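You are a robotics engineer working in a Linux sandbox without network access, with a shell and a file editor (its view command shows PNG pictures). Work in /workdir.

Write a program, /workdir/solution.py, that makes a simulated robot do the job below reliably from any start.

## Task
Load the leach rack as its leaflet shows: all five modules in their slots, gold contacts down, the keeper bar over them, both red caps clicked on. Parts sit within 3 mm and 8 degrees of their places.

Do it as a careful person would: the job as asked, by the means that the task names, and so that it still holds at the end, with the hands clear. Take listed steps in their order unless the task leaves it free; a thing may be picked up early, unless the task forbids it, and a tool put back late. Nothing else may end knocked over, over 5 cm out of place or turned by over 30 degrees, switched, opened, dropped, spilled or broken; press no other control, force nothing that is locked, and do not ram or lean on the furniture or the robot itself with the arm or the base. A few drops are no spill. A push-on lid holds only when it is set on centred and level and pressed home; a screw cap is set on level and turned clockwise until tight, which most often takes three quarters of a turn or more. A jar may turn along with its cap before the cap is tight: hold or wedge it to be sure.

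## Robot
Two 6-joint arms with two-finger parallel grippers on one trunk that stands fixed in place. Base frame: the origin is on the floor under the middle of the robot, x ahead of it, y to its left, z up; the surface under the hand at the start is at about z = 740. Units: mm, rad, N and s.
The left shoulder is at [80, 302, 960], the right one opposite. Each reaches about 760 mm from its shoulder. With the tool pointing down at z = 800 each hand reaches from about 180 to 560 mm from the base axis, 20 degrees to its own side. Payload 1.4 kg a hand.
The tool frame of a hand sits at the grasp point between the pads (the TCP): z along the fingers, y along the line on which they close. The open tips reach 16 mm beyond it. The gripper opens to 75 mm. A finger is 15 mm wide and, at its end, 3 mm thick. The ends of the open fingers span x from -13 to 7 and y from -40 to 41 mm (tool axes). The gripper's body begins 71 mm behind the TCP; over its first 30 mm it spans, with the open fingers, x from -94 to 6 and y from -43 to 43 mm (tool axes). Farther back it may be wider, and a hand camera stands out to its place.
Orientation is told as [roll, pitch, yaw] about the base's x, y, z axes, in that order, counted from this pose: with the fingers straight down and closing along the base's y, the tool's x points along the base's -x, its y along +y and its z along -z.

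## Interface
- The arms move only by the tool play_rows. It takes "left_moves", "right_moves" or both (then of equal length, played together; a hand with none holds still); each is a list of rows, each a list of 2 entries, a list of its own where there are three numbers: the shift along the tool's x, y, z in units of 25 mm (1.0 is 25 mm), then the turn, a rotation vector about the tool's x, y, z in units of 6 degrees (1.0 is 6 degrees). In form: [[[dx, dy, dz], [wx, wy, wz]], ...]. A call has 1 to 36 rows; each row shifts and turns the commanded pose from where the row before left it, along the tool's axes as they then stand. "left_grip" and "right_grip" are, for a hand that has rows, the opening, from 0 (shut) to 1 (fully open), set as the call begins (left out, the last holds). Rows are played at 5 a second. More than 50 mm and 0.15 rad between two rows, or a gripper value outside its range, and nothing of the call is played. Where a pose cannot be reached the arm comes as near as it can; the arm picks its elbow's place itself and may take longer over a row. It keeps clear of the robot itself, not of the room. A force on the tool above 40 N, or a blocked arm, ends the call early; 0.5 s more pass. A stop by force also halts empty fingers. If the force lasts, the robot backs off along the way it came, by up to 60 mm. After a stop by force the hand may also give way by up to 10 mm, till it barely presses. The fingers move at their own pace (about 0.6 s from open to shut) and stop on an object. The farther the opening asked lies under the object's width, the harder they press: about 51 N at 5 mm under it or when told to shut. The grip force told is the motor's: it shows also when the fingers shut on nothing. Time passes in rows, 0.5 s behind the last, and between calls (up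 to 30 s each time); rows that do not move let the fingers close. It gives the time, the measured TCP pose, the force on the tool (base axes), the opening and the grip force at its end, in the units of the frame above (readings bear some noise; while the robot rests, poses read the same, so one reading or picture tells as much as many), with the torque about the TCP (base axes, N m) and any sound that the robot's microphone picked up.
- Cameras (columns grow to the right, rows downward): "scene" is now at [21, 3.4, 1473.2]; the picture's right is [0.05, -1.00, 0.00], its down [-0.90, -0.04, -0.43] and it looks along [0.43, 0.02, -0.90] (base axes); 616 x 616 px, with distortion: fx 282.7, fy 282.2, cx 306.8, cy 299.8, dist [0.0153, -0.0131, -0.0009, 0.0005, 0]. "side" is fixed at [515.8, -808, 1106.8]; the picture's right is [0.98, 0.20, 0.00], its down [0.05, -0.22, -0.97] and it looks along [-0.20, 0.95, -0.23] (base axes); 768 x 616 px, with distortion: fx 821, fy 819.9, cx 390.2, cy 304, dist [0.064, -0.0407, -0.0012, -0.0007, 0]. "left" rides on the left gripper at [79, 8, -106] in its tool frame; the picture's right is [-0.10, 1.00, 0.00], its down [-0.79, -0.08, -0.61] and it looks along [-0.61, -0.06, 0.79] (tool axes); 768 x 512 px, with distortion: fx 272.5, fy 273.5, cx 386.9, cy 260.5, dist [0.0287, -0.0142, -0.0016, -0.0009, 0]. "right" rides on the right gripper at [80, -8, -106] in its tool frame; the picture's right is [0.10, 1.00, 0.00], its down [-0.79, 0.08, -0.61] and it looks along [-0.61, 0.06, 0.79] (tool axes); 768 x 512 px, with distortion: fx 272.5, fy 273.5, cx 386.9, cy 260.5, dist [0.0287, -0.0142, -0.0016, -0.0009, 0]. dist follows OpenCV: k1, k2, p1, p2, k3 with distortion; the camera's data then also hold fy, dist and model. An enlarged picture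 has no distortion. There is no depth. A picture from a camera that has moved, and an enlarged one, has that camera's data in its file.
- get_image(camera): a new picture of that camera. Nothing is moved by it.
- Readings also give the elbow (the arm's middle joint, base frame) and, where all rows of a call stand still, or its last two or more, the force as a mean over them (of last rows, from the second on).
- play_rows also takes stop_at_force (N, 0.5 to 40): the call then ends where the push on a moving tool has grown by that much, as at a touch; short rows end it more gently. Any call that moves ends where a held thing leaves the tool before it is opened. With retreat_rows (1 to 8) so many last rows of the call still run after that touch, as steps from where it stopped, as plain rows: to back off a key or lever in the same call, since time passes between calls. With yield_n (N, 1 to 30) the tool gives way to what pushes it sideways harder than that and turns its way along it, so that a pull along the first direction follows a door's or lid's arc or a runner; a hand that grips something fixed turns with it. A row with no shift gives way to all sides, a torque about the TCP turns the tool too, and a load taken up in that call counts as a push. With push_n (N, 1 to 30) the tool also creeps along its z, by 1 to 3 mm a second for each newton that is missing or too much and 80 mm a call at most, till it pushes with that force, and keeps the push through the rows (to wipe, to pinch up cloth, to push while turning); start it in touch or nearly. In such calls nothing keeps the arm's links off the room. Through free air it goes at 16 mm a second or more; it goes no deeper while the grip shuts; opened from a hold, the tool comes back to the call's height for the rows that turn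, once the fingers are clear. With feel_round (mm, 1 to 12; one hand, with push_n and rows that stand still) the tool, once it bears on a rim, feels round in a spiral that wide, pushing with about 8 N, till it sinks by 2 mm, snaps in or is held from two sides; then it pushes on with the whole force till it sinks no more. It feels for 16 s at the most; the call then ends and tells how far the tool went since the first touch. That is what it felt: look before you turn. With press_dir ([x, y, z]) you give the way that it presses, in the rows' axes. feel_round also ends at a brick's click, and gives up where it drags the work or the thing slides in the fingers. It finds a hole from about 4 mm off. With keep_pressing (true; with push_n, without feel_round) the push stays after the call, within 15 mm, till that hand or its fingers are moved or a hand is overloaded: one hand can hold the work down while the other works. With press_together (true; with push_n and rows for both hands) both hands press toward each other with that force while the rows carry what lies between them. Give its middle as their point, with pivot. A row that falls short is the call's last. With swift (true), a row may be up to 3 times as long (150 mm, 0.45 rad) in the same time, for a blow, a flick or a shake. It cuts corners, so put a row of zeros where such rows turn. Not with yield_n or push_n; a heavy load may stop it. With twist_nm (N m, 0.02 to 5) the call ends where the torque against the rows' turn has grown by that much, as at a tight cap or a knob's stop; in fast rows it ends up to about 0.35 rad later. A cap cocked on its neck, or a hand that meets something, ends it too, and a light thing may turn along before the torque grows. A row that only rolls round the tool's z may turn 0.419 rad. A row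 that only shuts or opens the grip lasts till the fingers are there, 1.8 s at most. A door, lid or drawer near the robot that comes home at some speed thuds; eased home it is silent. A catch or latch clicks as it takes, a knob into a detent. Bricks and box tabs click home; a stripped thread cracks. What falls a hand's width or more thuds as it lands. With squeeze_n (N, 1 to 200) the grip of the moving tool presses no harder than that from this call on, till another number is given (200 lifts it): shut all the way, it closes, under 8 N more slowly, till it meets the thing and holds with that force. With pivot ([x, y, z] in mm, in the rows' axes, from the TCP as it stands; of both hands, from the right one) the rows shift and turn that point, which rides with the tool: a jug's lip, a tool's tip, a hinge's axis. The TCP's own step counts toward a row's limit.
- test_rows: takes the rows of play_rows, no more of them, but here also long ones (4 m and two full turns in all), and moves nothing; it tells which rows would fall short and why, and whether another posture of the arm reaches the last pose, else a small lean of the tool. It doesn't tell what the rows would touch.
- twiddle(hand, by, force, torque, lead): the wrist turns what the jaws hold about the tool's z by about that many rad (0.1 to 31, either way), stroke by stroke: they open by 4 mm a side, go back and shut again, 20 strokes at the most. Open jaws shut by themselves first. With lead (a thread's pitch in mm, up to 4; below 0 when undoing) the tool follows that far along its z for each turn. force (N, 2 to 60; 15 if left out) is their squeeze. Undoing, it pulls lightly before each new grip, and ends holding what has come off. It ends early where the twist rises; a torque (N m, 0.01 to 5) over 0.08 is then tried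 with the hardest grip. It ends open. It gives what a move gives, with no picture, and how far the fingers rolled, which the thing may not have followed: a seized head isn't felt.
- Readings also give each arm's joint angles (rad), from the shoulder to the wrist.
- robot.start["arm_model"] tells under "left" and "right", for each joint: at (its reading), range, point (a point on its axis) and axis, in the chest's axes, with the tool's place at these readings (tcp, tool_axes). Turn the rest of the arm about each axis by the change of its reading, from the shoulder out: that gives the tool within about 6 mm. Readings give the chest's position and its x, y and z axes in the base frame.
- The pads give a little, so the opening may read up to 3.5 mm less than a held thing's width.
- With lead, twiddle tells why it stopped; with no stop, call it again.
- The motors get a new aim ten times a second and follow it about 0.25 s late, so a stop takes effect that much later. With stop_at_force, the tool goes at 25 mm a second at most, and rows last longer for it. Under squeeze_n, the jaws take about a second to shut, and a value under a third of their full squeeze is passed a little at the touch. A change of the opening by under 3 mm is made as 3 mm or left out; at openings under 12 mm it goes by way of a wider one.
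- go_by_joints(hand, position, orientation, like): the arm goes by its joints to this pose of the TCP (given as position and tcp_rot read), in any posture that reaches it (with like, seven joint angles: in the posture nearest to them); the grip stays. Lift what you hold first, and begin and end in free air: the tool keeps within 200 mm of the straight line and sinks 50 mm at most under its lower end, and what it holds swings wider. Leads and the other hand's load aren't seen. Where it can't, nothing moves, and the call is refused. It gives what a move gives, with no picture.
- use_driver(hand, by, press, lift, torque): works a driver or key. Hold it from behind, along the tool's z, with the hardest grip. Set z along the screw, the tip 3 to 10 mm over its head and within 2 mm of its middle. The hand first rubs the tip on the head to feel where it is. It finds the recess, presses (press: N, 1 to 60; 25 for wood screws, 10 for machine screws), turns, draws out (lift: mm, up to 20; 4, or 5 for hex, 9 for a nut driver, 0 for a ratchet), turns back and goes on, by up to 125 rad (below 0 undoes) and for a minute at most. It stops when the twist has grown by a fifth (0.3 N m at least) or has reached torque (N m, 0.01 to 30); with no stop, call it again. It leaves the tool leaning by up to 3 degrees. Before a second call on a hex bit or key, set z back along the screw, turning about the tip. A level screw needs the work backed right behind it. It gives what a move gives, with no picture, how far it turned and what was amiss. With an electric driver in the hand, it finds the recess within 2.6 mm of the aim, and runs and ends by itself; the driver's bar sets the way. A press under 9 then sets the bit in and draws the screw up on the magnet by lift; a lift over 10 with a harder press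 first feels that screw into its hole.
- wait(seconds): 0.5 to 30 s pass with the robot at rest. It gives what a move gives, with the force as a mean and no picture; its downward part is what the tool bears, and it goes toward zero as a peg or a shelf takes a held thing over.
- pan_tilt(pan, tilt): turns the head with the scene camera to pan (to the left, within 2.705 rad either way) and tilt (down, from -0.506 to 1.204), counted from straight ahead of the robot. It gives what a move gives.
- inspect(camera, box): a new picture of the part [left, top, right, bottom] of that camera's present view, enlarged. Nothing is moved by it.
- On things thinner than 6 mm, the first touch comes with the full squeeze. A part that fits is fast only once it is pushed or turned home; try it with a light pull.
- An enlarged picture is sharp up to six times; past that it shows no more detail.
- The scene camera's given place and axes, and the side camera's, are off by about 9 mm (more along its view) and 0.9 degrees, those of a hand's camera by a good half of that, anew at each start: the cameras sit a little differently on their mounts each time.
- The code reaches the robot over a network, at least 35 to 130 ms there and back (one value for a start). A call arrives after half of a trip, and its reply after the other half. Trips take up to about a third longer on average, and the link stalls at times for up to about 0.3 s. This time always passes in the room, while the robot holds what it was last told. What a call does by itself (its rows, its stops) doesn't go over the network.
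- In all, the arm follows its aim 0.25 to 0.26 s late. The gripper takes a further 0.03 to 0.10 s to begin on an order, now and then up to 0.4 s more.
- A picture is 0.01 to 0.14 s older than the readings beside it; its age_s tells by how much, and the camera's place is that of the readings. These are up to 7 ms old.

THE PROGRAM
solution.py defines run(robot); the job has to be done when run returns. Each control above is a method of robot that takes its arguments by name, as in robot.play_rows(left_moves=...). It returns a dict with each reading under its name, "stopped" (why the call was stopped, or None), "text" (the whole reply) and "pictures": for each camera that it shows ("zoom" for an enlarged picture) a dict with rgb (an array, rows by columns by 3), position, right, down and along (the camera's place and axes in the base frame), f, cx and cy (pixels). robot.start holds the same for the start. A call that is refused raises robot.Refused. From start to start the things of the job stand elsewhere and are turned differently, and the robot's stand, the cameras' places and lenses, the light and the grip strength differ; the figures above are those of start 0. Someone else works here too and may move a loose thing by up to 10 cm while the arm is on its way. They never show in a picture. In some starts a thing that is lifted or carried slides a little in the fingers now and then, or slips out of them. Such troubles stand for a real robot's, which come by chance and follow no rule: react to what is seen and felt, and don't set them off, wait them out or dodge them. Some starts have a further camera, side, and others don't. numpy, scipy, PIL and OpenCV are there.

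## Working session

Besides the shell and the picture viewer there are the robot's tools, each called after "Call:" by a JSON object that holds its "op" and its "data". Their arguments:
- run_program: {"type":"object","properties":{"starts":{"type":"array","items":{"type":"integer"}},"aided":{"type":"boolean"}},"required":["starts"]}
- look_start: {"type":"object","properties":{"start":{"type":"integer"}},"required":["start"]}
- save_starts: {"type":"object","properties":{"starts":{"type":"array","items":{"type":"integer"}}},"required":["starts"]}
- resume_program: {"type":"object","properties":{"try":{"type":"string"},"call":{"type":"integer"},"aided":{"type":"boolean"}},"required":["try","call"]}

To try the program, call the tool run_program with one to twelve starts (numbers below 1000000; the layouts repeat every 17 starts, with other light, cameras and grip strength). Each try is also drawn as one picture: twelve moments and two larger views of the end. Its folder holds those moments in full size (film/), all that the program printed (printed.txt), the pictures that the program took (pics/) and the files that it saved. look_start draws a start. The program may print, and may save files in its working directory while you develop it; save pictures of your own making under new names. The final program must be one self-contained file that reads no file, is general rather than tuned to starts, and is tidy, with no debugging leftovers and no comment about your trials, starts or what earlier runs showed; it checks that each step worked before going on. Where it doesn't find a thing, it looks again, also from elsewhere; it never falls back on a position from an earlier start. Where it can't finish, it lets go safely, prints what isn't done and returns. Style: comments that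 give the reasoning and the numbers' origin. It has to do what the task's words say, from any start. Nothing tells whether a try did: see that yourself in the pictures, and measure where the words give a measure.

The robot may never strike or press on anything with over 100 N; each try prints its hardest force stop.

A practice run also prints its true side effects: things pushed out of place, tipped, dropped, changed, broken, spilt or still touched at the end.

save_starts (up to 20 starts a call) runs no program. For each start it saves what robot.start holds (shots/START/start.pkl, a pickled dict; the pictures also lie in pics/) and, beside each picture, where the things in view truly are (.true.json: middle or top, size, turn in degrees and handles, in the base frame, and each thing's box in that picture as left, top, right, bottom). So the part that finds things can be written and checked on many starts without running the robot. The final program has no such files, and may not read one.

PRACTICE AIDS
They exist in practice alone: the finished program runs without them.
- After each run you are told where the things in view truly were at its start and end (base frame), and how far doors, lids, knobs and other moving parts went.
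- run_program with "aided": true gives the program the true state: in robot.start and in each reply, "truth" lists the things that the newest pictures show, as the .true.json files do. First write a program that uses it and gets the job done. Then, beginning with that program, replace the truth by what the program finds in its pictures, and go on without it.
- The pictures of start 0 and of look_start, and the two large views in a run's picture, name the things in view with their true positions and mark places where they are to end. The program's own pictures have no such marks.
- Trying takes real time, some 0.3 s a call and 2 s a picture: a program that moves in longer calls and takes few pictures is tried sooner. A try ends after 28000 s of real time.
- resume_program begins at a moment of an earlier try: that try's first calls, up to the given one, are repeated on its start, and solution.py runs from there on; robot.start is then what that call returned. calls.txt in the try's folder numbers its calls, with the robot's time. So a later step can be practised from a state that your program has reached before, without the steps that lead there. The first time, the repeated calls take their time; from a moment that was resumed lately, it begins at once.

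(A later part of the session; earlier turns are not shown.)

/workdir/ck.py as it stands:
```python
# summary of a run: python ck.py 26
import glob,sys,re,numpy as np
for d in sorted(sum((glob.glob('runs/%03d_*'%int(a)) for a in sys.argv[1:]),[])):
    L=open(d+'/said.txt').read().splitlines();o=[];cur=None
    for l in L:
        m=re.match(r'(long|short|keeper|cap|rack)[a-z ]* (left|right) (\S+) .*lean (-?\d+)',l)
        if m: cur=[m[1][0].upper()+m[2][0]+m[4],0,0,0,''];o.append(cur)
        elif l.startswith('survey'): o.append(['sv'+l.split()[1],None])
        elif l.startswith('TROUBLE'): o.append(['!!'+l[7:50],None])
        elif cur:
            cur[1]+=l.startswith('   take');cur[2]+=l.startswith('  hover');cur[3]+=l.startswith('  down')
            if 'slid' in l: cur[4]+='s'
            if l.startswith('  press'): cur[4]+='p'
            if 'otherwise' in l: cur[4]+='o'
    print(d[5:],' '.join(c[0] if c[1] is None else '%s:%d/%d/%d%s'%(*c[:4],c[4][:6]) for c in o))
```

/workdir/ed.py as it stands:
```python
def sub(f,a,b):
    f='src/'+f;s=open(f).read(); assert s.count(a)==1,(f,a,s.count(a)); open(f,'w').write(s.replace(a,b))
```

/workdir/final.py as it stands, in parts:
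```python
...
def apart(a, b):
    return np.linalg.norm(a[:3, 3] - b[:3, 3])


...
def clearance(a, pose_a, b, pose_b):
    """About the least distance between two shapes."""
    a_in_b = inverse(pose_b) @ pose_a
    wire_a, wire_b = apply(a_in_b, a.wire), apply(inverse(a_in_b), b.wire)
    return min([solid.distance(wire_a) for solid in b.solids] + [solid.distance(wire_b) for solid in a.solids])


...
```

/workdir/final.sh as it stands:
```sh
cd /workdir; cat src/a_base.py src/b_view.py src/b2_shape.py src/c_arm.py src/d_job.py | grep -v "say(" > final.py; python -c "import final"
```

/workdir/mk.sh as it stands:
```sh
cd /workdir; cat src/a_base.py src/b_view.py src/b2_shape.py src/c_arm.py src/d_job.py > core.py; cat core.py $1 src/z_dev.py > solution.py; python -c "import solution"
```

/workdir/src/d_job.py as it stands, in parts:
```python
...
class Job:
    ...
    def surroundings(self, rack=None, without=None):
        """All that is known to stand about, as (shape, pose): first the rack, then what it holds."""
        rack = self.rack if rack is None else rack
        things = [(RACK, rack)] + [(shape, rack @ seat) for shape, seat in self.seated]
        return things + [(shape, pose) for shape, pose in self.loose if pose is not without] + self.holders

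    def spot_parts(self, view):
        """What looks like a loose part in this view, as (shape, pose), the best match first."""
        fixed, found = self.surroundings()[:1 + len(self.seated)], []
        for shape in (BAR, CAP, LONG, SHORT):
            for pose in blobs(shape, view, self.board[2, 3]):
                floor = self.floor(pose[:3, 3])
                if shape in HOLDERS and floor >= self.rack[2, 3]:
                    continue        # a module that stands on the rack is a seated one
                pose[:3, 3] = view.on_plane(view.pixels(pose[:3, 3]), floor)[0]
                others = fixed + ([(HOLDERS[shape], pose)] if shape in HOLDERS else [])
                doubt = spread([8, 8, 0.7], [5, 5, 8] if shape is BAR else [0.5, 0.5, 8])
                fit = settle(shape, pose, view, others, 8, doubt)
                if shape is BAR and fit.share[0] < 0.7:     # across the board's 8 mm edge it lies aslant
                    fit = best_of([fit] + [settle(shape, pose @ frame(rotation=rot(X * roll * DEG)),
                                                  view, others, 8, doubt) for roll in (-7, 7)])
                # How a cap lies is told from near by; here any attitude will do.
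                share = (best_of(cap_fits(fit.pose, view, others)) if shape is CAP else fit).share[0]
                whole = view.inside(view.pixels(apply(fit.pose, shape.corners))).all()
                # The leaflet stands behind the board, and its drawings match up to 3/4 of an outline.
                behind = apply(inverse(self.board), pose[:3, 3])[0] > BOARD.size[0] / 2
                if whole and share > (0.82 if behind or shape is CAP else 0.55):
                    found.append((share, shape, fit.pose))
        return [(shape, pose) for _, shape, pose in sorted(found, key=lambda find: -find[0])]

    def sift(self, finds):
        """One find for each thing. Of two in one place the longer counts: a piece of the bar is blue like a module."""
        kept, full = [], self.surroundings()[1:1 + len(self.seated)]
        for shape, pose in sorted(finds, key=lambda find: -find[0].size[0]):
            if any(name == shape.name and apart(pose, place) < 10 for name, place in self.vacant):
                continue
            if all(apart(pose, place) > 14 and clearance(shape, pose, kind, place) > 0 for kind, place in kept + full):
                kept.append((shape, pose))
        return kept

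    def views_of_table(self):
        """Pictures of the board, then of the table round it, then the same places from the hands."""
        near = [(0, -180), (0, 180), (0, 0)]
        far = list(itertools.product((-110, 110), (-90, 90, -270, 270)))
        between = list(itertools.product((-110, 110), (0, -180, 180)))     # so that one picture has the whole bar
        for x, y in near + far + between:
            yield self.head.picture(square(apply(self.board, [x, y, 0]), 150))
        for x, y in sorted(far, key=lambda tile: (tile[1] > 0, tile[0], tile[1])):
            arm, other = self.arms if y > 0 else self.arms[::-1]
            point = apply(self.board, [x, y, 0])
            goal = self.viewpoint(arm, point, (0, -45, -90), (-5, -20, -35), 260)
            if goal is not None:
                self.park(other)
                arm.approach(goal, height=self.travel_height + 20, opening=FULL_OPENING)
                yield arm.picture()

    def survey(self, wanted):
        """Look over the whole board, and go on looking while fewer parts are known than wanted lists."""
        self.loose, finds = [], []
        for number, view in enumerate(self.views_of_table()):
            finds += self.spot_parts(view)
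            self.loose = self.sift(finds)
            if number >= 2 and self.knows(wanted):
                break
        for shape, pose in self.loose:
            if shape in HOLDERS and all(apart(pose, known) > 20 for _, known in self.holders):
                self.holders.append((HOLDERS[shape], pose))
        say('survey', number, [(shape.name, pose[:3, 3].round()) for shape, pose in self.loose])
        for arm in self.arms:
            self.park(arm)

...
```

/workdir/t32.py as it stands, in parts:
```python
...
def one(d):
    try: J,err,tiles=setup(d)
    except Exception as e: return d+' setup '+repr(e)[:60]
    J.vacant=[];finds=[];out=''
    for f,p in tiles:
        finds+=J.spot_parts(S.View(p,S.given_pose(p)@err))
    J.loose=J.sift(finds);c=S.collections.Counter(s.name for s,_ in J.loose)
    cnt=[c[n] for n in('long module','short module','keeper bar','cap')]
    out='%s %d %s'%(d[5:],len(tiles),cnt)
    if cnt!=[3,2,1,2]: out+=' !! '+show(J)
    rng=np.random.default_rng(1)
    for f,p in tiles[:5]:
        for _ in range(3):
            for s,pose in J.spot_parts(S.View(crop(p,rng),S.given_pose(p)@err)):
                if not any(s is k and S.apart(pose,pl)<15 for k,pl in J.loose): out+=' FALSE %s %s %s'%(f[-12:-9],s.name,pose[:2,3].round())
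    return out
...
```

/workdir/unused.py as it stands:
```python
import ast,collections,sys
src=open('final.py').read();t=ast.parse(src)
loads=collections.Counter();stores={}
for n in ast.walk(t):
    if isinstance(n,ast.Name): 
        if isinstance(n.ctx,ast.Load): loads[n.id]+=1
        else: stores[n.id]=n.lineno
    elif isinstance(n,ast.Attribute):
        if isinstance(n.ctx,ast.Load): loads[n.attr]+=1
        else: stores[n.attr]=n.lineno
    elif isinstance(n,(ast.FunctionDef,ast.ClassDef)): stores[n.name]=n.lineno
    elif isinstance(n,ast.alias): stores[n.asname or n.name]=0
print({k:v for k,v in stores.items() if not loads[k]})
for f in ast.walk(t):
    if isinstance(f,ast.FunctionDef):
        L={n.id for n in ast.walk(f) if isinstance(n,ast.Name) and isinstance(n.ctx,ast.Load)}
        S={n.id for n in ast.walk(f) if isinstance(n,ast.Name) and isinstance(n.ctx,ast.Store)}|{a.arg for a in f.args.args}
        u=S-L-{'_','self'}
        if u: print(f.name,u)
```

View /workdir/v/a.png

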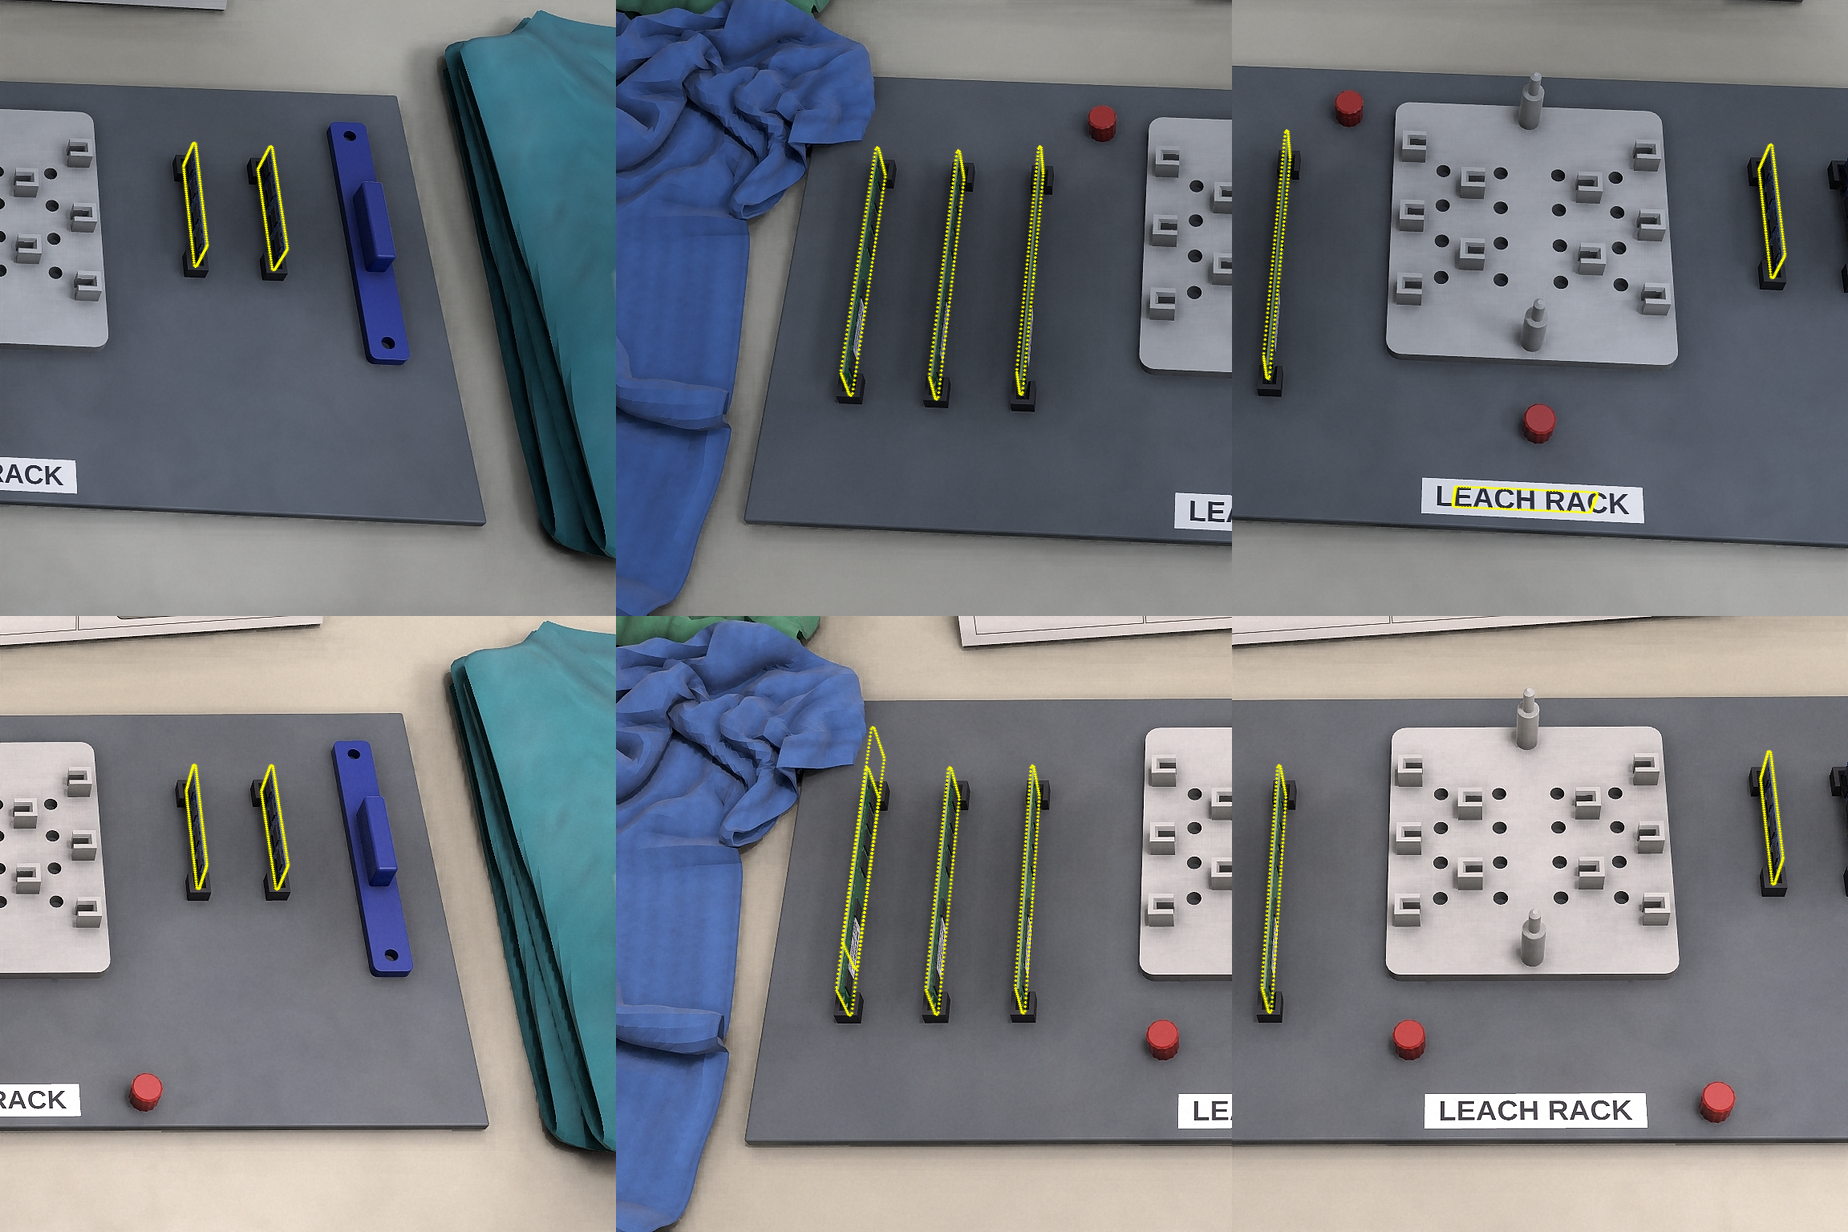

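```bash
cd /workdir && python - <<'E'
from ed import sub
s=open('src/d_job.py').read()
i=s.index('    def sift(');j=s.index('    def views_of_table')
sub('d_job.py',s[i:j],'''    def sift(self, finds, wanted):
        """The best finds for the parts wanted; the long ones first, as a piece of the bar may pass for a module."""
        kept, seated = [], self.surroundings()[1:1 + len(self.seated)]
        for _, shape, pose in sorted(finds, key=lambda find: (-find[1].size[0], -find[0])):
            needed = sum(kind is shape for kind, _ in kept) < wanted.count(shape)
            refuted = any(name == shape.name and apart(pose, place) < 10 for name, place in self.vacant)
            if needed and not refuted and all(apart(pose, place) > 14 and clearance(shape, pose, kind, place) > 0
                                              for kind, place in kept + seated):
                kept.append((shape, pose))
        return kept

''')
sub('d_job.py','''as (shape, pose), the best match first."""
        fixed, found = self.surroundings()[:1 + len(self.seated)], []
''','''as (share of its outline found, shape, pose)."""
        fixed = self.surroundings()[:1 + len(self.seated)]
''')
sub('d_job.py','''                    found.append((share, shape, fit.pose))
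        return [(shape, pose) for _, shape, pose in sorted(found, key=lambda find: -find[0])]
''','''                    yield share, shape, fit.pose
''')
sub('d_job.py','self.loose = self.sift(finds)','self.loose = self.sift(finds, wanted)')
E
sed -i 's/J.loose=J.sift(finds)/J.loose=J.sift(finds,[k for k,_ in S.SEATS])/; s/for s,pose in J.spot_parts(S.View(crop/for _,s,pose in J.spot_parts(S.View(crop/; s/for f,p in tiles\[:5\]:/for f,p in tiles[:0]:/' t32.py
cat >> t32.py <<'E'
E
sed -i "s/    if cnt!=\[3,2,1,2\]: out+=' !! '+show(J)/    bad=[p for s,p in J.loose if s in S.HOLDERS and min(np.hypot(*(p[:2,3]-J.rack[:2,3]-o)) for o in ([(-30,135),(-30,180),(-30,225)] if s is S.LONG else [(10,-130),(10,-175)]))>7]\n    if cnt!=[3,2,1,2] or bad: out+=' !! '+show(J)/" t32.py
sh final.sh; awk 'length>120' final.py; python unused.py; OMP_NUM_THREADS=1 timeout 570 python t32.py 23 24 25 26 27 28 29 30 31 | awk '/!!|FALSE|setup/{print;next}{n++}END{print n" clean"}'
```

```text
{'run': 1484, '__init__': 920, '_': 1119}
runs/023_start37 setup ValueError('max() iterable argument is empty')
69 clean
```

```bash
cd /workdir && sh mk.sh
```

```text
(no output)
```

Call:
{"op": "run_program", "data": {"starts": [416,501,502,503,504,505,506,507,508,509,510,511], "aided": false}}

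```text
start 416: the program ran to its end; ended at 399 s after 229 calls; force stops 0; side effects: none; picture: runs/032_start416/film.png
truly, at the start (base frame, mm): scrap module middle [440.0, 205.0, 764.0], turned 0.0 degrees; laptop scrap module middle [480.0, -60.0, 763.0], turned 0.0 degrees; scrap module middle [440.0, 250.0, 764.0], turned 0.0 degrees; laptop scrap module middle [480.0, -105.0, 763.0], turned 0.0 degrees; scrap module middle [440.0, 295.0, 764.0], turned 0.0 degrees; keeper bar middle [303.0, 108.0, 762.0], turned -139.0 degrees; post cap middle [539.0, 208.0, 757.0], turned 136.0 degrees; post cap middle [565.0, -58.0, 756.0], turned 44.0 degrees; folded scrub top middle [459.0, -374.0, 769.0], turned -89.0 degrees; folded scrub top middle [476.0, -369.0, 749.0], turned -91.0 degrees; rack kit board middle [440.0, 70.0, 749.0], turned -90.0 degrees; leach rack middle [470.0, 70.0, 776.0], turned -90.0 degrees; blue scrub top middle [470.0, 535.0, 758.0], its own corners (two of the hem, then the upper outer ends) [[387.0, 731.0, 742.0], [254.0, 380.0, 741.0], [563.0, 314.0, 741.0], [531.0, 813.0, 747.0]], the middle of its top edge [585.0, 535.0, 752.0], 38% lying open
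truly, at the end (base frame, mm): scrap module middle [515.0, 69.0, 772.0], turned -90.0 degrees; laptop scrap module middle [492.0, 70.0, 772.0], turned -90.0 degrees; scrap module middle [470.0, 70.0, 772.0], turned -90.0 degrees; laptop scrap module middle [449.0, 69.0, 772.0], turned 90.0 degrees; scrap module middle [427.0, 70.0, 772.0], turned -90.0 degrees; keeper bar middle [471.0, 69.0, 802.0], turned -90.0 degrees; post cap middle [538.0, 70.0, 804.0], turned 118.0 degrees; post cap middle [402.0, 70.0, 804.0], turned 108.0 degrees; folded scrub top middle [459.0, -374.0, 769.0], turned -89.0 degrees; blue scrub top middle [470.0, 535.0, 758.0], its own corners (two of the hem, then the upper outer ends) [[387.0, 731.0, 742.0], [254.0, 380.0, 741.0], [562.0, 313.0, 740.0], [531.0, 813.0, 747.0]], the middle of its top edge [585.0, 535.0, 752.0], 38% lying open; folded scrub top middle [476.0, -369.0, 749.0], turned -91.0 degrees
The rack is loaded: five modules, the keeper bar and both caps.

start 501: the program ran to its end; ended at 418 s after 243 calls; force stops 0; side effects: none; picture: runs/032_start501/film.png
truly, at the start (base frame, mm): scrap module middle [440.0, 205.0, 764.0], turned 0.0 degrees; laptop scrap module middle [480.0, -60.0, 763.0], turned 0.0 degrees; scrap module middle [440.0, 250.0, 764.0], turned 0.0 degrees; laptop scrap module middle [480.0, -105.0, 763.0], turned 0.0 degrees; scrap module middle [440.0, 295.0, 764.0], turned 0.0 degrees; keeper bar middle [303.0, 108.0, 762.0], turned -139.0 degrees; post cap middle [539.0, 208.0, 757.0], turned 136.0 degrees; post cap middle [565.0, -58.0, 756.0], turned 44.0 degrees; folded scrub top middle [459.0, -374.0, 769.0], turned -89.0 degrees; folded scrub top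 middle [476.0, -369.0, 749.0], turned -91.0 degrees; blue scrub top middle [470.0, 535.0, 758.0], its own corners (two of the hem, then the upper outer ends) [[387.0, 731.0, 742.0], [254.0, 380.0, 741.0], [562.0, 314.0, 741.0], [531.0, 813.0, 747.0]], the middle of its top edge [585.0, 536.0, 752.0], 38% lying open; rack kit board middle [440.0, 70.0, 749.0], turned -90.0 degrees; leach rack middle [470.0, 70.0, 776.0], turned -90.0 degrees
truly, at the end (base frame, mm): scrap module middle [514.0, 70.0, 771.0], turned -90.0 degrees; laptop scrap module middle [492.0, 69.0, 771.0], turned -90.0 degrees; scrap module middle [470.0, 71.0, 771.0], turned -90.0 degrees; laptop scrap module middle [448.0, 70.0, 771.0], turned 90.0 degrees; scrap module middle [426.0, 70.0, 771.0], turned -90.0 degrees; keeper bar middle [471.0, 70.0, 801.0], turned -90.0 degrees; post cap middle [538.0, 70.0, 804.0], turned 120.0 degrees; post cap middle [402.0, 70.0, 804.0], turned 50.0 degrees; folded scrub top middle [459.0, -374.0, 769.0], turned -89.0 degrees; blue scrub top middle [470.0, 535.0, 758.0], its own corners (two of the hem, then the upper outer ends) [[387.0, 731.0, 742.0], [254.0, 380.0, 741.0], [561.0, 314.0, 740.0], [531.0, 813.0, 747.0]], the middle of its top edge [585.0, 536.0, 752.0], 38% lying open; folded scrub top middle [476.0, -369.0, 749.0], turned -91.0 degrees
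Trying again: the cap is not where it was.
The rack is loaded: five modules, the keeper bar and both caps.

start 502: the program ran to its end; ended at 365 s after 209 calls; force stops 0; side effects: none; picture: runs/032_start502/film.png
truly, at the start (base frame, mm): scrap module middle [440.0, 155.0, 764.0], turned 0.0 degrees; laptop scrap module middle [480.0, -110.0, 763.0], turned 0.0 degrees; scrap module middle [440.0, 200.0, 764.0], turned 0.0 degrees; laptop scrap module middle [480.0, -155.0, 763.0], turned 0.0 degrees; scrap module middle [440.0, 245.0, 764.0], turned 0.0 degrees; keeper bar middle [470.0, -212.0, 762.0], turned -90.0 degrees; post cap middle [346.0, 58.0, 757.0], turned 60.0 degrees; post cap middle [359.0, 8.0, 756.0], turned -62.0 degrees; rack kit board middle [440.0, 20.0, 749.0], turned -90.0 degrees; leach rack middle [470.0, 20.0, 776.0], turned -90.0 degrees; blue scrub top middle [470.0, 485.0, 758.0], its own corners (two of the hem, then the upper outer ends) [[387.0, 681.0, 742.0], [254.0, 330.0, 741.0], [563.0, 264.0, 741.0], [531.0, 763.0, 747.0]], the middle of its top edge [585.0, 486.0, 752.0], 38% lying open
truly, at the end (base frame, mm): scrap module middle [514.0, 19.0, 771.0], turned -90.0 degrees; laptop scrap module middle [492.0, 19.0, 771.0], turned 90.0 degrees; scrap module middle [470.0, 20.0, 771.0], turned -90.0 degrees; laptop scrap module middle [448.0, 19.0, 771.0], turned 90.0 degrees; scrap module middle [426.0, 19.0, 771.0], turned -90.0 degrees; keeper bar middle [469.0, 20.0, 801.0], turned -90.0 degrees; post cap middle [402.0, 20.0, 804.0], turned 86.0 degrees; post cap middle [538.0, 20.0, 804.0], turned -93.0 degrees; folded scrub top middle [459.0, -424.0, 769.0], turned -89.0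 degrees; folded scrub top middle [476.0, -419.0, 749.0], turned -91.0 degrees; blue scrub top middle [470.0, 485.0, 758.0], its own corners (two of the hem, then the upper outer ends) [[387.0, 681.0, 742.0], [254.0, 330.0, 741.0], [562.0, 264.0, 740.0], [531.0, 763.0, 747.0]], the middle of its top edge [585.0, 486.0, 752.0], 38% lying open
The rack is loaded: five modules, the keeper bar and both caps.

start 503: the program ran to its end; ended at 376 s after 217 calls; force stops 0; side effects: none; picture: runs/032_start503/film.png
truly, at the start (base frame, mm): scrap module middle [440.0, 105.0, 764.0], turned 0.0 degrees; laptop scrap module middle [480.0, -160.0, 763.0], turned 0.0 degrees; scrap module middle [440.0, 150.0, 764.0], turned 0.0 degrees; laptop scrap module middle [480.0, -205.0, 763.0], turned 0.0 degrees; scrap module middle [440.0, 195.0, 764.0], turned 0.0 degrees; keeper bar middle [492.0, -263.0, 762.0], turned 99.0 degrees; post cap middle [354.0, -85.0, 756.0], turned -126.0 degrees; post cap middle [362.0, -148.0, 756.0], turned -117.0 degrees; folded scrub top middle [459.0, -474.0, 769.0], turned -89.0 degrees; folded scrub top middle [476.0, -469.0, 749.0], turned -91.0 degrees; rack kit board middle [440.0, -30.0, 749.0], turned -90.0 degrees; leach rack middle [470.0, -30.0, 776.0], turned -90.0 degrees; blue scrub top middle [470.0, 435.0, 758.0], its own corners (two of the hem, then the upper outer ends) [[387.0, 631.0, 742.0], [254.0, 280.0, 741.0], [563.0, 214.0, 741.0], [531.0, 713.0, 747.0]], the middle of its top edge [585.0, 435.0, 752.0], 38% lying open
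truly, at the end (base frame, mm): scrap module middle [514.0, -31.0, 771.0], turned -90.0 degrees; laptop scrap module middle [492.0, -31.0, 771.0], turned 90.0 degrees; scrap module middle [470.0, -30.0, 771.0], turned -90.0 degrees; laptop scrap module middle [448.0, -30.0, 771.0], turned 90.0 degrees; scrap module middle [426.0, -30.0, 771.0], turned -90.0 degrees; keeper bar middle [470.0, -31.0, 801.0], turned 90.0 degrees; post cap middle [538.0, -30.0, 804.0], turned -59.0 degrees; post cap middle [402.0, -30.0, 804.0], turned -48.0 degrees; folded scrub top middle [459.0, -474.0, 769.0], turned -89.0 degrees; blue scrub top middle [470.0, 435.0, 758.0], its own corners (two of the hem, then the upper outer ends) [[387.0, 631.0, 742.0], [254.0, 280.0, 741.0], [562.0, 214.0, 740.0], [531.0, 713.0, 747.0]], the middle of its top edge [585.0, 435.0, 752.0], 38% lying open; folded scrub top middle [476.0, -469.0, 749.0], turned -91.0 degrees
The rack is loaded: five modules, the keeper bar and both caps.

start 504: the program ran to its end; ended at 400 s after 229 calls; force stops 0; side effects: none; picture: runs/032_start504/film.png
truly, at the start (base frame, mm): scrap module middle [490.0, 105.0, 764.0], turned 0.0 degrees; laptop scrap module middle [530.0, -160.0, 763.0], turned 0.0 degrees; scrap module middle [490.0, 150.0, 764.0], turned 0.0 degrees; laptop scrap module middle [530.0, -205.0, 763.0], turned 0.0 degrees; scrap module middle [490.0, 195.0, 764.0], turned 0.0 degrees; keeper bar middle [356.0, -128.0, 762.0], turned 15.0 degrees; post cap middle [457.0, -200.0, 756.0], turned 125.0 degrees; post cap middle [340.0, -261.0, 748.0], turned -123.0 degrees; rack kit board middle [490.0, -30.0, 749.0], turned -90.0 degrees; blue scrub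 top middle [520.0, 435.0, 758.0], its own corners (two of the hem, then the upper outer ends) [[437.0, 631.0, 742.0], [304.0, 280.0, 741.0], [612.0, 214.0, 741.0], [581.0, 713.0, 747.0]], the middle of its top edge [635.0, 436.0, 752.0], 38% lying open; leach rack middle [520.0, -30.0, 776.0], turned -90.0 degrees
truly, at the end (base frame, mm): scrap module middle [532.0, -32.0, 771.0], turned 90.0 degrees; laptop scrap module middle [466.0, -32.0, 771.0], turned 90.0 degrees; scrap module middle [488.0, -32.0, 771.0], turned -90.0 degrees; laptop scrap module middle [510.0, -32.0, 771.0], turned 90.0 degrees; scrap module middle [444.0, -32.0, 771.0], turned -90.0 degrees; keeper bar middle [488.0, -32.0, 801.0], turned -90.0 degrees; post cap middle [555.0, -32.0, 804.0], turned 41.0 degrees; post cap middle [419.0, -32.0, 804.0], turned -74.0 degrees; folded scrub top middle [509.0, -474.0, 769.0], turned -89.0 degrees; blue scrub top middle [520.0, 435.0, 758.0], its own corners (two of the hem, then the upper outer ends) [[437.0, 631.0, 742.0], [304.0, 280.0, 741.0], [612.0, 214.0, 740.0], [581.0, 713.0, 747.0]], the middle of its top edge [635.0, 436.0, 752.0], 38% lying open; folded scrub top middle [526.0, -469.0, 749.0], turned -91.0 degrees
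The rack is loaded: five modules, the keeper bar and both caps.

start 505: the program ran to its end; ended at 365 s after 208 calls; force stops 0; side effects: none; picture: runs/032_start505/film.png
truly, at the start (base frame, mm): scrap module middle [440.0, 205.0, 764.0], turned 0.0 degrees; laptop scrap module middle [480.0, -60.0, 763.0], turned 0.0 degrees; scrap module middle [440.0, 250.0, 764.0], turned 0.0 degrees; laptop scrap module middle [480.0, -105.0, 763.0], turned 0.0 degrees; scrap module middle [440.0, 295.0, 764.0], turned 0.0 degrees; keeper bar middle [306.0, -59.0, 762.0], turned 175.0 degrees; post cap middle [558.0, -102.0, 756.0], turned 65.0 degrees; post cap middle [525.0, -153.0, 756.0], turned 80.0 degrees; folded scrub top middle [459.0, -374.0, 769.0], turned -89.0 degrees; folded scrub top middle [476.0, -369.0, 749.0], turned -91.0 degrees; rack kit board middle [440.0, 70.0, 749.0], turned -90.0 degrees; leach rack middle [470.0, 70.0, 776.0], turned -90.0 degrees; blue scrub top middle [470.0, 535.0, 758.0], its own corners (two of the hem, then the upper outer ends) [[387.0, 731.0, 742.0], [254.0, 380.0, 741.0], [562.0, 314.0, 741.0], [531.0, 813.0, 747.0]], the middle of its top edge [585.0, 536.0, 752.0], 38% lying open
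truly, at the end (base frame, mm): scrap module middle [514.0, 70.0, 771.0], turned -90.0 degrees; laptop scrap module middle [493.0, 70.0, 771.0], turned -90.0 degrees; scrap module middle [471.0, 70.0, 771.0], turned -90.0 degrees; laptop scrap module middle [448.0, 70.0, 771.0], turned 90.0 degrees; scrap module middle [426.0, 70.0, 771.0], turned -90.0 degrees; keeper bar middle [471.0, 70.0, 801.0], turned -90.0 degrees; post cap middle [538.0, 70.0, 804.0], turned 70.0 degrees; post cap middle [402.0, 70.0, 804.0], turned 86.0 degrees; folded scrub top middle [459.0, -374.0, 769.0], turned -89.0 degrees; folded scrub top middle [476.0, -369.0, 749.0], turned -91.0 degrees; blue scrub top middle [470.0, 535.0, 758.0], its own corners (two of the hem, then the upper outer ends) [[387.0, 731.0, 742.0], [254.0, 380.0, 741.0], [562.0, 314.0, 740.0], [531.0, 813.0, 747.0]], the middle of its top edge [585.0, 536.0, 752.0], 38% lying open
The rack is loaded: five modules, the keeper bar and both caps.

start 506: the program ran to its end; ended at 384 s after 225 calls; force stops 0; side effects: none; picture: runs/032_start506/film.png
truly, at the start (base frame, mm): scrap module middle [390.0, 105.0, 764.0], turned 0.0 degrees; laptop scrap module middle [430.0, -160.0, 763.0], turned 0.0 degrees; scrap module middle [390.0, 150.0, 764.0], turned 0.0 degrees; laptop scrap module middle [430.0, -205.0, 763.0], turned 0.0 degrees; scrap module middle [390.0, 195.0, 764.0], turned 0.0 degrees; keeper bar middle [420.0, -262.0, 762.0], turned -90.0 degrees; post cap middle [286.0, -151.0, 756.0], turned -66.0 degrees; post cap middle [237.0, -111.0, 748.0], turned 97.0 degrees; rack kit board middle [390.0, -30.0, 749.0], turned -90.0 degrees; leach rack middle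 [420.0, -30.0, 776.0], turned -90.0 degrees; leach rack leaflet middle [661.0, -13.0, 873.0], turned -89.0 degrees; blue scrub top middle [420.0, 435.0, 758.0], its own corners (two of the hem, then the upper outer ends) [[337.0, 631.0, 742.0], [204.0, 280.0, 741.0], [513.0, 214.0, 741.0], [481.0, 713.0, 747.0]], the middle of its top edge [535.0, 435.0, 752.0], 38% lying open; folded scrub top middle [409.0, -474.0, 769.0], turned -89.0 degrees; folded scrub top middle [426.0, -469.0, 749.0], turned -91.0 degrees
truly, at the end (base frame, mm): scrap module middle [464.0, -31.0, 772.0], turned 90.0 degrees; laptop scrap module middle [443.0, -31.0, 772.0], turned 90.0 degrees; scrap module middle [420.0, -30.0, 772.0], turned -90.0 degrees; laptop scrap module middle [399.0, -31.0, 772.0], turned 90.0 degrees; scrap module middle [377.0, -30.0, 772.0], turned -90.0 degrees; keeper bar middle [421.0, -30.0, 802.0], turned -90.0 degrees; post cap middle [488.0, -30.0, 804.0], turned -137.0 degrees; post cap middle [352.0, -30.0, 804.0], turned 113.0 degrees; folded scrub top middle [409.0, -474.0, 769.0], turned -89.0 degrees; folded scrub top middle [426.0, -469.0, 749.0], turned -91.0 degrees; blue scrub top middle [420.0, 435.0, 758.0], its own corners (two of the hem, then the upper outer ends) [[337.0, 631.0, 742.0], [204.0, 280.0, 741.0], [511.0, 213.0, 740.0], [481.0, 713.0, 747.0]], the middle of its top edge [535.0, 435.0, 752.0], 38% lying open
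The rack is loaded: five modules, the keeper bar and both caps.

start 507: the program ran to its end; ended at 404 s after 232 calls; force stops 0; side effects: none; picture: runs/032_start507/film.png
truly, at the start (base frame, mm): scrap module middle [440.0, 5.0, 764.0], turned 0.0 degrees; laptop scrap module middle [480.0, -260.0, 763.0], turned 0.0 degrees; scrap module middle [440.0, 50.0, 764.0], turned 0.0 degrees; laptop scrap module middle [480.0, -305.0, 763.0], turned 0.0 degrees; scrap module middle [440.0, 95.0, 764.0], turned 0.0 degrees; keeper bar middle [470.0, -362.0, 762.0], turned -90.0 degrees; post cap middle [329.0, 43.0, 757.0], turned -137.0 degrees; post cap middle [551.0, -309.0, 756.0], turned -28.0 degrees; rack kit board middle [440.0, -130.0, 749.0], turned -90.0 degrees; leach rack middle [470.0, -130.0, 776.0], turned -90.0 degrees; blue scrub top middle [470.0, 335.0, 758.0], its own corners (two of the hem, then the upper outer ends) [[387.0, 531.0, 742.0], [254.0, 180.0, 741.0], [563.0, 114.0, 741.0], [531.0, 613.0, 747.0]], the middle of its top edge [585.0, 336.0, 752.0], 38% lying open; leach rack leaflet middle [696.0, -132.0, 873.0], turned -91.0 degrees
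truly, at the end (base frame, mm): scrap module middle [515.0, -130.0, 771.0], turned 90.0 degrees; laptop scrap module middle [448.0, -131.0, 771.0], turned 90.0 degrees; scrap module middle [470.0, -131.0, 771.0], turned 90.0 degrees; laptop scrap module middle [492.0, -131.0, 771.0], turned 90.0 degrees; scrap module middle [427.0, -130.0, 771.0], turned 90.0 degrees; keeper bar middle [471.0, -130.0, 801.0], turned -90.0 degrees; post cap middle [538.0, -130.0, 804.0], turned 140.0 degrees; post cap middle [402.0, -130.0, 804.0], turned -8.0 degrees; folded scrub top middle [459.0, -574.0, 769.0], turned -89.0 degrees; blue scrub top middle [470.0, 335.0, 758.0], its own corners (two of the hem, then the upper outer ends) [[387.0, 531.0, 742.0], [254.0, 180.0, 741.0], [562.0, 114.0, 740.0], [531.0, 613.0, 747.0]], the middle of its top edge [585.0, 336.0, 752.0], 38% lying open; folded scrub top middle [476.0, -569.0, 749.0], turned -91.0 degrees; rack kit board middle [440.0, -130.0, 749.0], turned -90.0 degrees; leach rack middle [470.0, -130.0, 776.0], turned -90.0 degrees
Trying again: the keeper bar is not where it was.
The rack is loaded: five modules, the keeper bar and both caps.

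start 508: the program ran to its end; ended at 385 s after 224 calls; force stops 0; side effects: none; picture: runs/032_start508/film.png
truly, at the start (base frame, mm): scrap module middle [440.0, 205.0, 764.0], turned 0.0 degrees; laptop scrap module middle [480.0, -60.0, 763.0], turned 0.0 degrees; scrap module middle [440.0, 250.0, 764.0], turned 0.0 degrees; laptop scrap module middle [480.0, -105.0, 763.0], turned 0.0 degrees; scrap module middle [440.0, 295.0, 764.0], turned 0.0 degrees; keeper bar middle [470.0, -162.0, 762.0], turned -90.0 degrees; post cap middle [412.0, -41.0, 756.0], turned -77.0 degrees; post cap middle [350.0, 1.0, 756.0], turned -84.0 degrees; folded scrub top middle [459.0, -374.0, 769.0], turned -89.0 degrees; folded scrub top middle [476.0, -369.0, 749.0], turned -91.0 degrees; blue scrub top middle [470.0, 535.0, 758.0], its own corners (two of the hem, then the upper outer ends) [[387.0, 731.0, 742.0], [254.0, 380.0, 741.0], [563.0, 314.0, 741.0], [531.0, 813.0, 747.0]], the middle of its top edge [585.0, 535.0, 752.0], 38% lying open; rack kit board middle [440.0, 70.0, 749.0], turned -90.0 degrees; leach rack middle [470.0, 70.0, 776.0], turned -90.0 degrees; leach rack leaflet middle [711.0, 72.0, 873.0], turned -87.0 degrees
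truly, at the end (base frame, mm): scrap module middle [514.0, 70.0, 771.0], turned -90.0 degrees; laptop scrap module middle [492.0, 70.0, 771.0], turned -90.0 degrees; scrap module middle [470.0, 69.0, 771.0], turned -90.0 degrees; laptop scrap module middle [448.0, 69.0, 771.0], turned 90.0 degrees; scrap module middle [426.0, 70.0, 771.0], turned -90.0 degrees; keeper bar middle [471.0, 70.0, 801.0], turned -90.0 degrees; post cap middle [402.0, 70.0, 804.0], turned -77.0 degrees; post cap middle [538.0, 70.0, 804.0], turned -140.0 degrees; folded scrub top middle [459.0, -374.0, 769.0], turned -89.0 degrees; blue scrub top middle [470.0, 535.0, 758.0], its own corners (two of the hem, then the upper outer ends) [[387.0, 731.0, 742.0], [254.0, 380.0, 741.0], [562.0, 313.0, 740.0], [531.0, 813.0, 747.0]], the middle of its top edge [585.0, 535.0, 752.0], 38% lying open; folded scrub top middle [476.0, -369.0, 749.0], turned -91.0 degrees; rack kit board middle [440.0, 70.0, 749.0], turned -90.0 degrees
The rack is loaded: five modules, the keeper bar and both caps.

start 509: the program ran to its end; ended at 392 s after 225 calls; force stops 0; side effects: none; picture: runs/032_start509/film.png
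truly, at the start (base frame, mm): scrap module middle [390.0, 155.0, 764.0], turned 0.0 degrees; laptop scrap module middle [430.0, -110.0, 763.0], turned 0.0 degrees; scrap module middle [390.0, 200.0, 764.0], turned 0.0 degrees; laptop scrap module middle [430.0, -155.0, 763.0], turned 0.0 degrees; scrap module middle [390.0, 245.0, 764.0], turned 0.0 degrees; keeper bar middle [420.0, -212.0, 762.0], turned -90.0 degrees; post cap middle [292.0, 11.0, 756.0], turned -36.0 degrees; post cap middle [408.0, -79.0, 756.0], turned 70.0 degrees; rack kit board middle [390.0, 20.0, 749.0], turned -90.0 degrees; leach rack middle [420.0, 20.0, 776.0], turned -90.0 degrees; blue scrub top middle [420.0, 485.0, 758.0], its own corners (two of the hem, then the upper outer ends) [[337.0, 681.0, 742.0], [204.0, 330.0, 741.0], [513.0, 264.0, 741.0], [481.0, 763.0, 747.0]], the middle of its top edge [535.0, 485.0, 752.0], 38% lying open; leach rack leaflet middle [661.0, 15.0, 873.0], turned -90.0 degrees
truly, at the end (base frame, mm): scrap module middle [464.0, 20.0, 771.0], turned -90.0 degrees; laptop scrap module middle [398.0, 20.0, 771.0], turned 90.0 degrees; scrap module middle [420.0, 20.0, 771.0], turned -90.0 degrees; laptop scrap module middle [442.0, 19.0, 771.0], turned 90.0 degrees; scrap module middle [376.0, 20.0, 771.0], turned -90.0 degrees; keeper bar middle [421.0, 20.0, 801.0], turned -90.0 degrees; post cap middle [488.0, 20.0, 804.0], turned 53.0 degrees; post cap middle [352.0, 20.0, 804.0], turned 60.0 degrees; folded scrub top middle [409.0, -424.0, 769.0], turned -89.0 degrees; blue scrub top middle [420.0, 485.0, 758.0], its own corners (two of the hem, then the upper outer ends) [[337.0, 681.0, 742.0], [204.0, 330.0, 741.0], [512.0, 264.0, 740.0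], [481.0, 763.0, 747.0]], the middle of its top edge [535.0, 485.0, 752.0], 38% lying open; folded scrub top middle [426.0, -419.0, 749.0], turned -91.0 degrees; green scrub top middle [667.0, 504.0, 757.0], its own corners (two of the hem, then the upper outer ends) [[889.0, 312.0, 742.0], [825.0, 688.0, 742.0], [562.0, 777.0, 747.0], [575.0, 300.0, 744.0]], the middle of its top edge [552.0, 514.0, 742.0], 37% lying open
Trying again: the keeper bar is not where it was.
The rack is loaded: five modules, the keeper bar and both caps.

start 510: the program ran to its end; ended at 354 s after 204 calls; force stops 0; side effects: none; picture: runs/032_start510/film.png
truly, at the start (base frame, mm): scrap module middle [390.0, 205.0, 764.0], turned 0.0 degrees; laptop scrap module middle [430.0, -60.0, 763.0], turned 0.0 degrees; scrap module middle [390.0, 250.0, 764.0], turned 0.0 degrees; laptop scrap module middle [430.0, -105.0, 763.0], turned 0.0 degrees; scrap module middle [390.0, 295.0, 764.0], turned 0.0 degrees; keeper bar middle [275.0, -80.0, 762.0], turned -7.0 degrees; post cap middle [358.0, -68.0, 756.0], turned 126.0 degrees; post cap middle [308.0, 134.0, 757.0], turned 171.0 degrees; folded scrub top middle [409.0, -374.0, 769.0], turned -89.0 degrees; folded scrub top middle [426.0, -369.0, 749.0], turned -91.0 degrees; rack kit board middle [390.0, 70.0, 749.0], turned -90.0 degrees; leach rack middle [420.0, 70.0, 776.0], turned -90.0 degrees; blue scrub top middle [420.0, 535.0, 758.0], its own corners (two of the hem, then the upper outer ends) [[337.0, 731.0, 742.0], [204.0, 380.0, 741.0], [512.0, 314.0, 741.0], [481.0, 813.0, 747.0]], the middle of its top edge [535.0, 536.0, 752.0], 38% lying open; leach rack leaflet middle [676.0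, 71.0, 873.0], turned -80.0 degrees
truly, at the end (base frame, mm): scrap module middle [464.0, 70.0, 771.0], turned -90.0 degrees; laptop scrap module middle [442.0, 70.0, 771.0], turned -90.0 degrees; scrap module middle [420.0, 69.0, 771.0], turned -90.0 degrees; laptop scrap module middle [398.0, 70.0, 771.0], turned 90.0 degrees; scrap module middle [376.0, 70.0, 771.0], turned -90.0 degrees; keeper bar middle [420.0, 70.0, 801.0], turned 90.0 degrees; post cap middle [488.0, 70.0, 804.0], turned 164.0 degrees; post cap middle [352.0, 70.0, 804.0], turned -110.0 degrees; folded scrub top middle [409.0, -374.0, 769.0], turned -89.0 degrees; blue scrub top middle [420.0, 535.0, 758.0], its own corners (two of the hem, then the upper outer ends) [[337.0, 731.0, 742.0], [204.0, 380.0, 741.0], [511.0, 314.0, 740.0], [481.0, 813.0, 747.0]], the middle of its top edge [535.0, 536.0, 752.0], 38% lying open; folded scrub top middle [426.0, -369.0, 749.0], turned -91.0 degrees; rack kit board middle [390.0, 70.0, 749.0], turned -90.0 degrees; leach rack middle [420.0, 70.0, 776.0], turned -90.0 degrees
The rack is loaded: five modules, the keeper bar and both caps.

start 511: the program ran to its end; ended at 594 s after 277 calls; force stops 0; side effects: none; picture: runs/032_start511/film.png
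truly, at the start (base frame, mm): scrap module middle [490.0, 55.0, 764.0], turned 0.0 degrees; laptop scrap module middle [530.0, -210.0, 763.0], turned 0.0 degrees; scrap module middle [490.0, 100.0, 764.0], turned 0.0 degrees; laptop scrap module middle [530.0, -255.0, 763.0], turned 0.0 degrees; scrap module middle [490.0, 145.0, 764.0], turned 0.0 degrees; keeper bar middle [344.0, -215.0, 760.0], turned 23.0 degrees; post cap middle [643.0, -286.0, 748.0], turned -87.0 degrees; post cap middle [445.0, -289.0, 756.0], turned -164.0 degrees; folded scrub top middle [509.0, -524.0, 769.0], turned -89.0 degrees; folded scrub top middle [526.0, -519.0, 749.0], turned -91.0 degrees; rack kit board middle [490.0, -80.0, 749.0], turned -90.0 degrees; leach rack middle [520.0, -80.0, 776.0], turned -90.0 degrees; blue scrub top middle [520.0, 385.0, 758.0], its own corners (two of the hem, then the upper outer ends) [[437.0, 581.0, 742.0], [304.0, 230.0, 741.0], [613.0, 164.0, 741.0], [581.0, 663.0, 747.0]], the middle of its top edge [635.0, 386.0, 752.0], 38% lying open
truly, at the end (base frame, mm): scrap module middle [564.0, -80.0, 772.0], turned 90.0 degrees; laptop scrap module middle [498.0, -81.0, 772.0], turned 90.0 degrees; scrap module middle [520.0, -81.0, 772.0], turned 90.0 degrees; laptop scrap module middle [542.0, -81.0, 772.0], turned 90.0 degrees; scrap module middle [476.0, -80.0, 772.0], turned -90.0 degrees; keeper bar middle [520.0, -81.0, 802.0], turned -90.0 degrees; post cap middle [452.0, -80.0, 804.0], turned -86.0 degrees; post cap middle [588.0, -80.0, 804.0], turned -92.0 degrees; folded scrub top middle [509.0, -524.0, 769.0], turned -89.0 degrees; folded scrub top middle [526.0, -519.0, 749.0], turned -91.0 degrees; blue scrub top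 middle [520.0, 385.0, 758.0], its own corners (two of the hem, then the upper outer ends) [[437.0, 581.0, 742.0], [304.0, 230.0, 741.0], [612.0, 164.0, 740.0], [581.0, 663.0, 747.0]], the middle of its top edge [635.0, 386.0, 752.0], 38% lying open
Trying again: the cap is not where it was.
The rack is loaded: five modules, the keeper bar and both caps.
```

```bash
cd /workdir && python ck.py 32; for s in 501 507 509 511; do echo == $s; grep -n -B3 -A3 "TROUBLE" runs/032_start$s/said.txt | cut -c1-230 | sed 's/array//g'; done
```

```text
032_start416 sv4 Ll22:2/3/1 Ll12:2/2/1 Ll12:2/5/1 Sl32:2/3/1s Sr22:3/3/1 Kl12:4/4/1p Cl22:2/2/1p Cr32:3/3/1p
032_start501 sv4 Ll22:2/4/1 Ll12:2/6/2 Ll12:2/2/1 Sl32:2/3/1s Sr22:2/3/1 Kl12:6/2/1 Cl22:4/2/1p Cr32:2/0/0 !! 216 the cap is not where it was sv2 Cr22:3/2/1p
032_start502 sv2 Ll22:2/2/1 Ll22:3/4/1 Ll12:2/2/1 Sr32:2/2/1 Sr22:2/3/1 Kr22:2/3/1 Cl32:2/3/1sp Cl12:2/2/1p
032_start503 sv2 Ll32:2/5/1 Ll22:2/2/1 Ll12:2/3/1 Sr22:2/2/1 Sr12:2/3/1 Kr22:2/5/1 Cr22:2/2/1p Cr12:2/2/1pp
032_start504 sv3 Rr22:2/0/0 Lr32:2/2/1 Ll22:2/4/1 Ll22:2/2/1 Sr22:2/2/1 Sr22:2/3/1 Kr22:4/2/1 Cr32:2/3/2p Cr12:2/4/1pp
032_start505 sv2 Ll22:2/2/1 Ll12:2/2/1 Ll12:2/4/1 Sl32:3/3/1s Sr22:2/2/1 Kl22:4/2/1 Cr42:2/2/1p Cr22:3/2/1p
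032_start506 sv2 Lr22:2/3/1 Ll22:2/2/1 Ll12:2/2/1 Sr12:4/3/1 Sr12:2/2/1 Kr12:2/4/1p Cr22:3/6/1pp Cl12:2/2/1p
032_start507 sv2 Lr22:2/4/1 Lr22:4/2/1 Lr32:4/3/1 Sr12:2/3/1 Sr12:2/2/1 Kr12:2/0/0 !! 156 the keeper bar is not where it was sv2 Kr12:4/3/1 Cr22:3/3/1p Cr12:2/2/1p
032_start508 sv2 Ll22:2/3/1 Ll12:2/3/1 Ll12:2/2/1 Sl32:3/3/1s Sr32:2/4/1 Kr32:4/5/1 Cl22:2/3/1p Cl12:2/2/1p
032_start509 sv2 Ll12:2/5/1 Ll12:2/2/1 Ll12:2/4/1 Sr12:2/2/1 Sr12:2/3/1 Kr12:1/0/0 !! 155 the keeper bar is not where it was sv2 Kr12:2/2/1 Cl22:2/3/1p Cr12:3/2/1pp
032_start510 sv2 Ll12:2/3/1 Ll12:2/2/1 Ll12:2/3/1 Sl22:4/2/1 Sr22:3/2/1 Kl12:2/2/1 Cl22:3/2/1p Cl12:2/2/1p
032_start511 sv2 Lr32:2/4/1s Lr32:2/2/1s Ll32:2/2/1 Sr22:2/2/1 Sr22:2/2/1 Kr22:3/2/1 Cr32:3/2/1p Cr32:0/0/0o Cr32:2/0/0 !! 189 the cap is not where it was sv7 Cr42:0/0/0o Cr42:6/0/0 sv2 Cr12:0/0/0o Cr-22:3/0/0 sv2 Cr12:3/2/1spp
== 501
104-     attitude [ 1.    0.01  0.    0.95  0.06  0.   -0.72]
105-   take 214 60 [-0.2 -0.8 58.0 -0.0 0.4 -1.2] [1. 1.] [-0.1 0.6 -0.2 0.1 -0.0 1.0]
106-   take 216 0 [-0.6 -0.8 -0.3 -0.1 -0.1 0.1] [0. 1. 0.] [-0.1 0.6 -0.2 0.1 -0.0 1.1]
107:TROUBLE 216 the cap is not where it was
108-Trying again: the cap is not where it was.
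109-  check 218 cap 0.0 [0.]
110-survey 2 [('cap', ([546., -97., 748.]))]
== 507
67-keeper bar right 0.51 [ 466. -362.  747.] lean 12 [-3.7  0.  28.6] 38 yaws 0 0 2
68-   take 154 60 [1.7 0.2 62.7 0.3 0.3 -0.1] [0.95 0.93] [-1.9 -1.9 -2.0 -0.1 -0.4 0.0]
69-   take 156 0 [-0.5 0.8 -1.4 -0.8 2.7 0.1] [0.06 0.8  0.06] [-1.6 -2.1 1.0 0.7 -2.8 -0.2]
70:TROUBLE 156 the keeper bar is not where it was
71-Trying again: the keeper bar is not where it was.
72-  check 158 keeper bar 0.7 [0.05]
73-survey 2 [('keeper bar', ([ 385., -320.,  747.])), ('cap', ([ 547., -309.,  747.])), ('cap', ([327.,  44., 747.]))]
== 509
66-  check 153 short module 0.7 [0.96]
67-keeper bar right 0.74 [ 414. -212.  748.] lean 12 [-3.7  0.  28.6] 38 yaws 0 0 2
68-   take 155 60 [-2.4 -6.3 57.8 0.5 1.2 7.5] [0.1  0.03] [3.7 5.4 2.8 -0.6 -1.3 -7.5]
69:TROUBLE 155 the keeper bar is not where it was
70-Trying again: the keeper bar is not where it was.
71-  check 157 keeper bar -0.0 [0.01]
72-survey 2 [('keeper bar', ([ 356., -181.,  748.])), ('cap', ([402., -80., 748.])), ('cap', ([286.,  10., 748.]))]
== 511
91-     attitude [ 0.89  0.06  0.    0.91  0.03  1.   -0.73]
92-   take 187 60 [1.9 0.3 62.2 0.2 -0.3 0.4] [0.91 0.91] [-0.2 -0.1 0.1 -0.0 -0.0 -0.4]
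93-   take 189 0 [0.6 -0.5 2.7 -0.1 0.0 -0.1] [0.   0.89 0.  ] [-0.2 -0.1 0.2 -0.0 -0.0 -0.6]
94:TROUBLE 189 the cap is not where it was
95-Trying again: the cap is not where it was.
96-  check 191 cap 0.0 [0.]
97-survey 7 [('cap', ([ 698., -340.,  739.]))]
```

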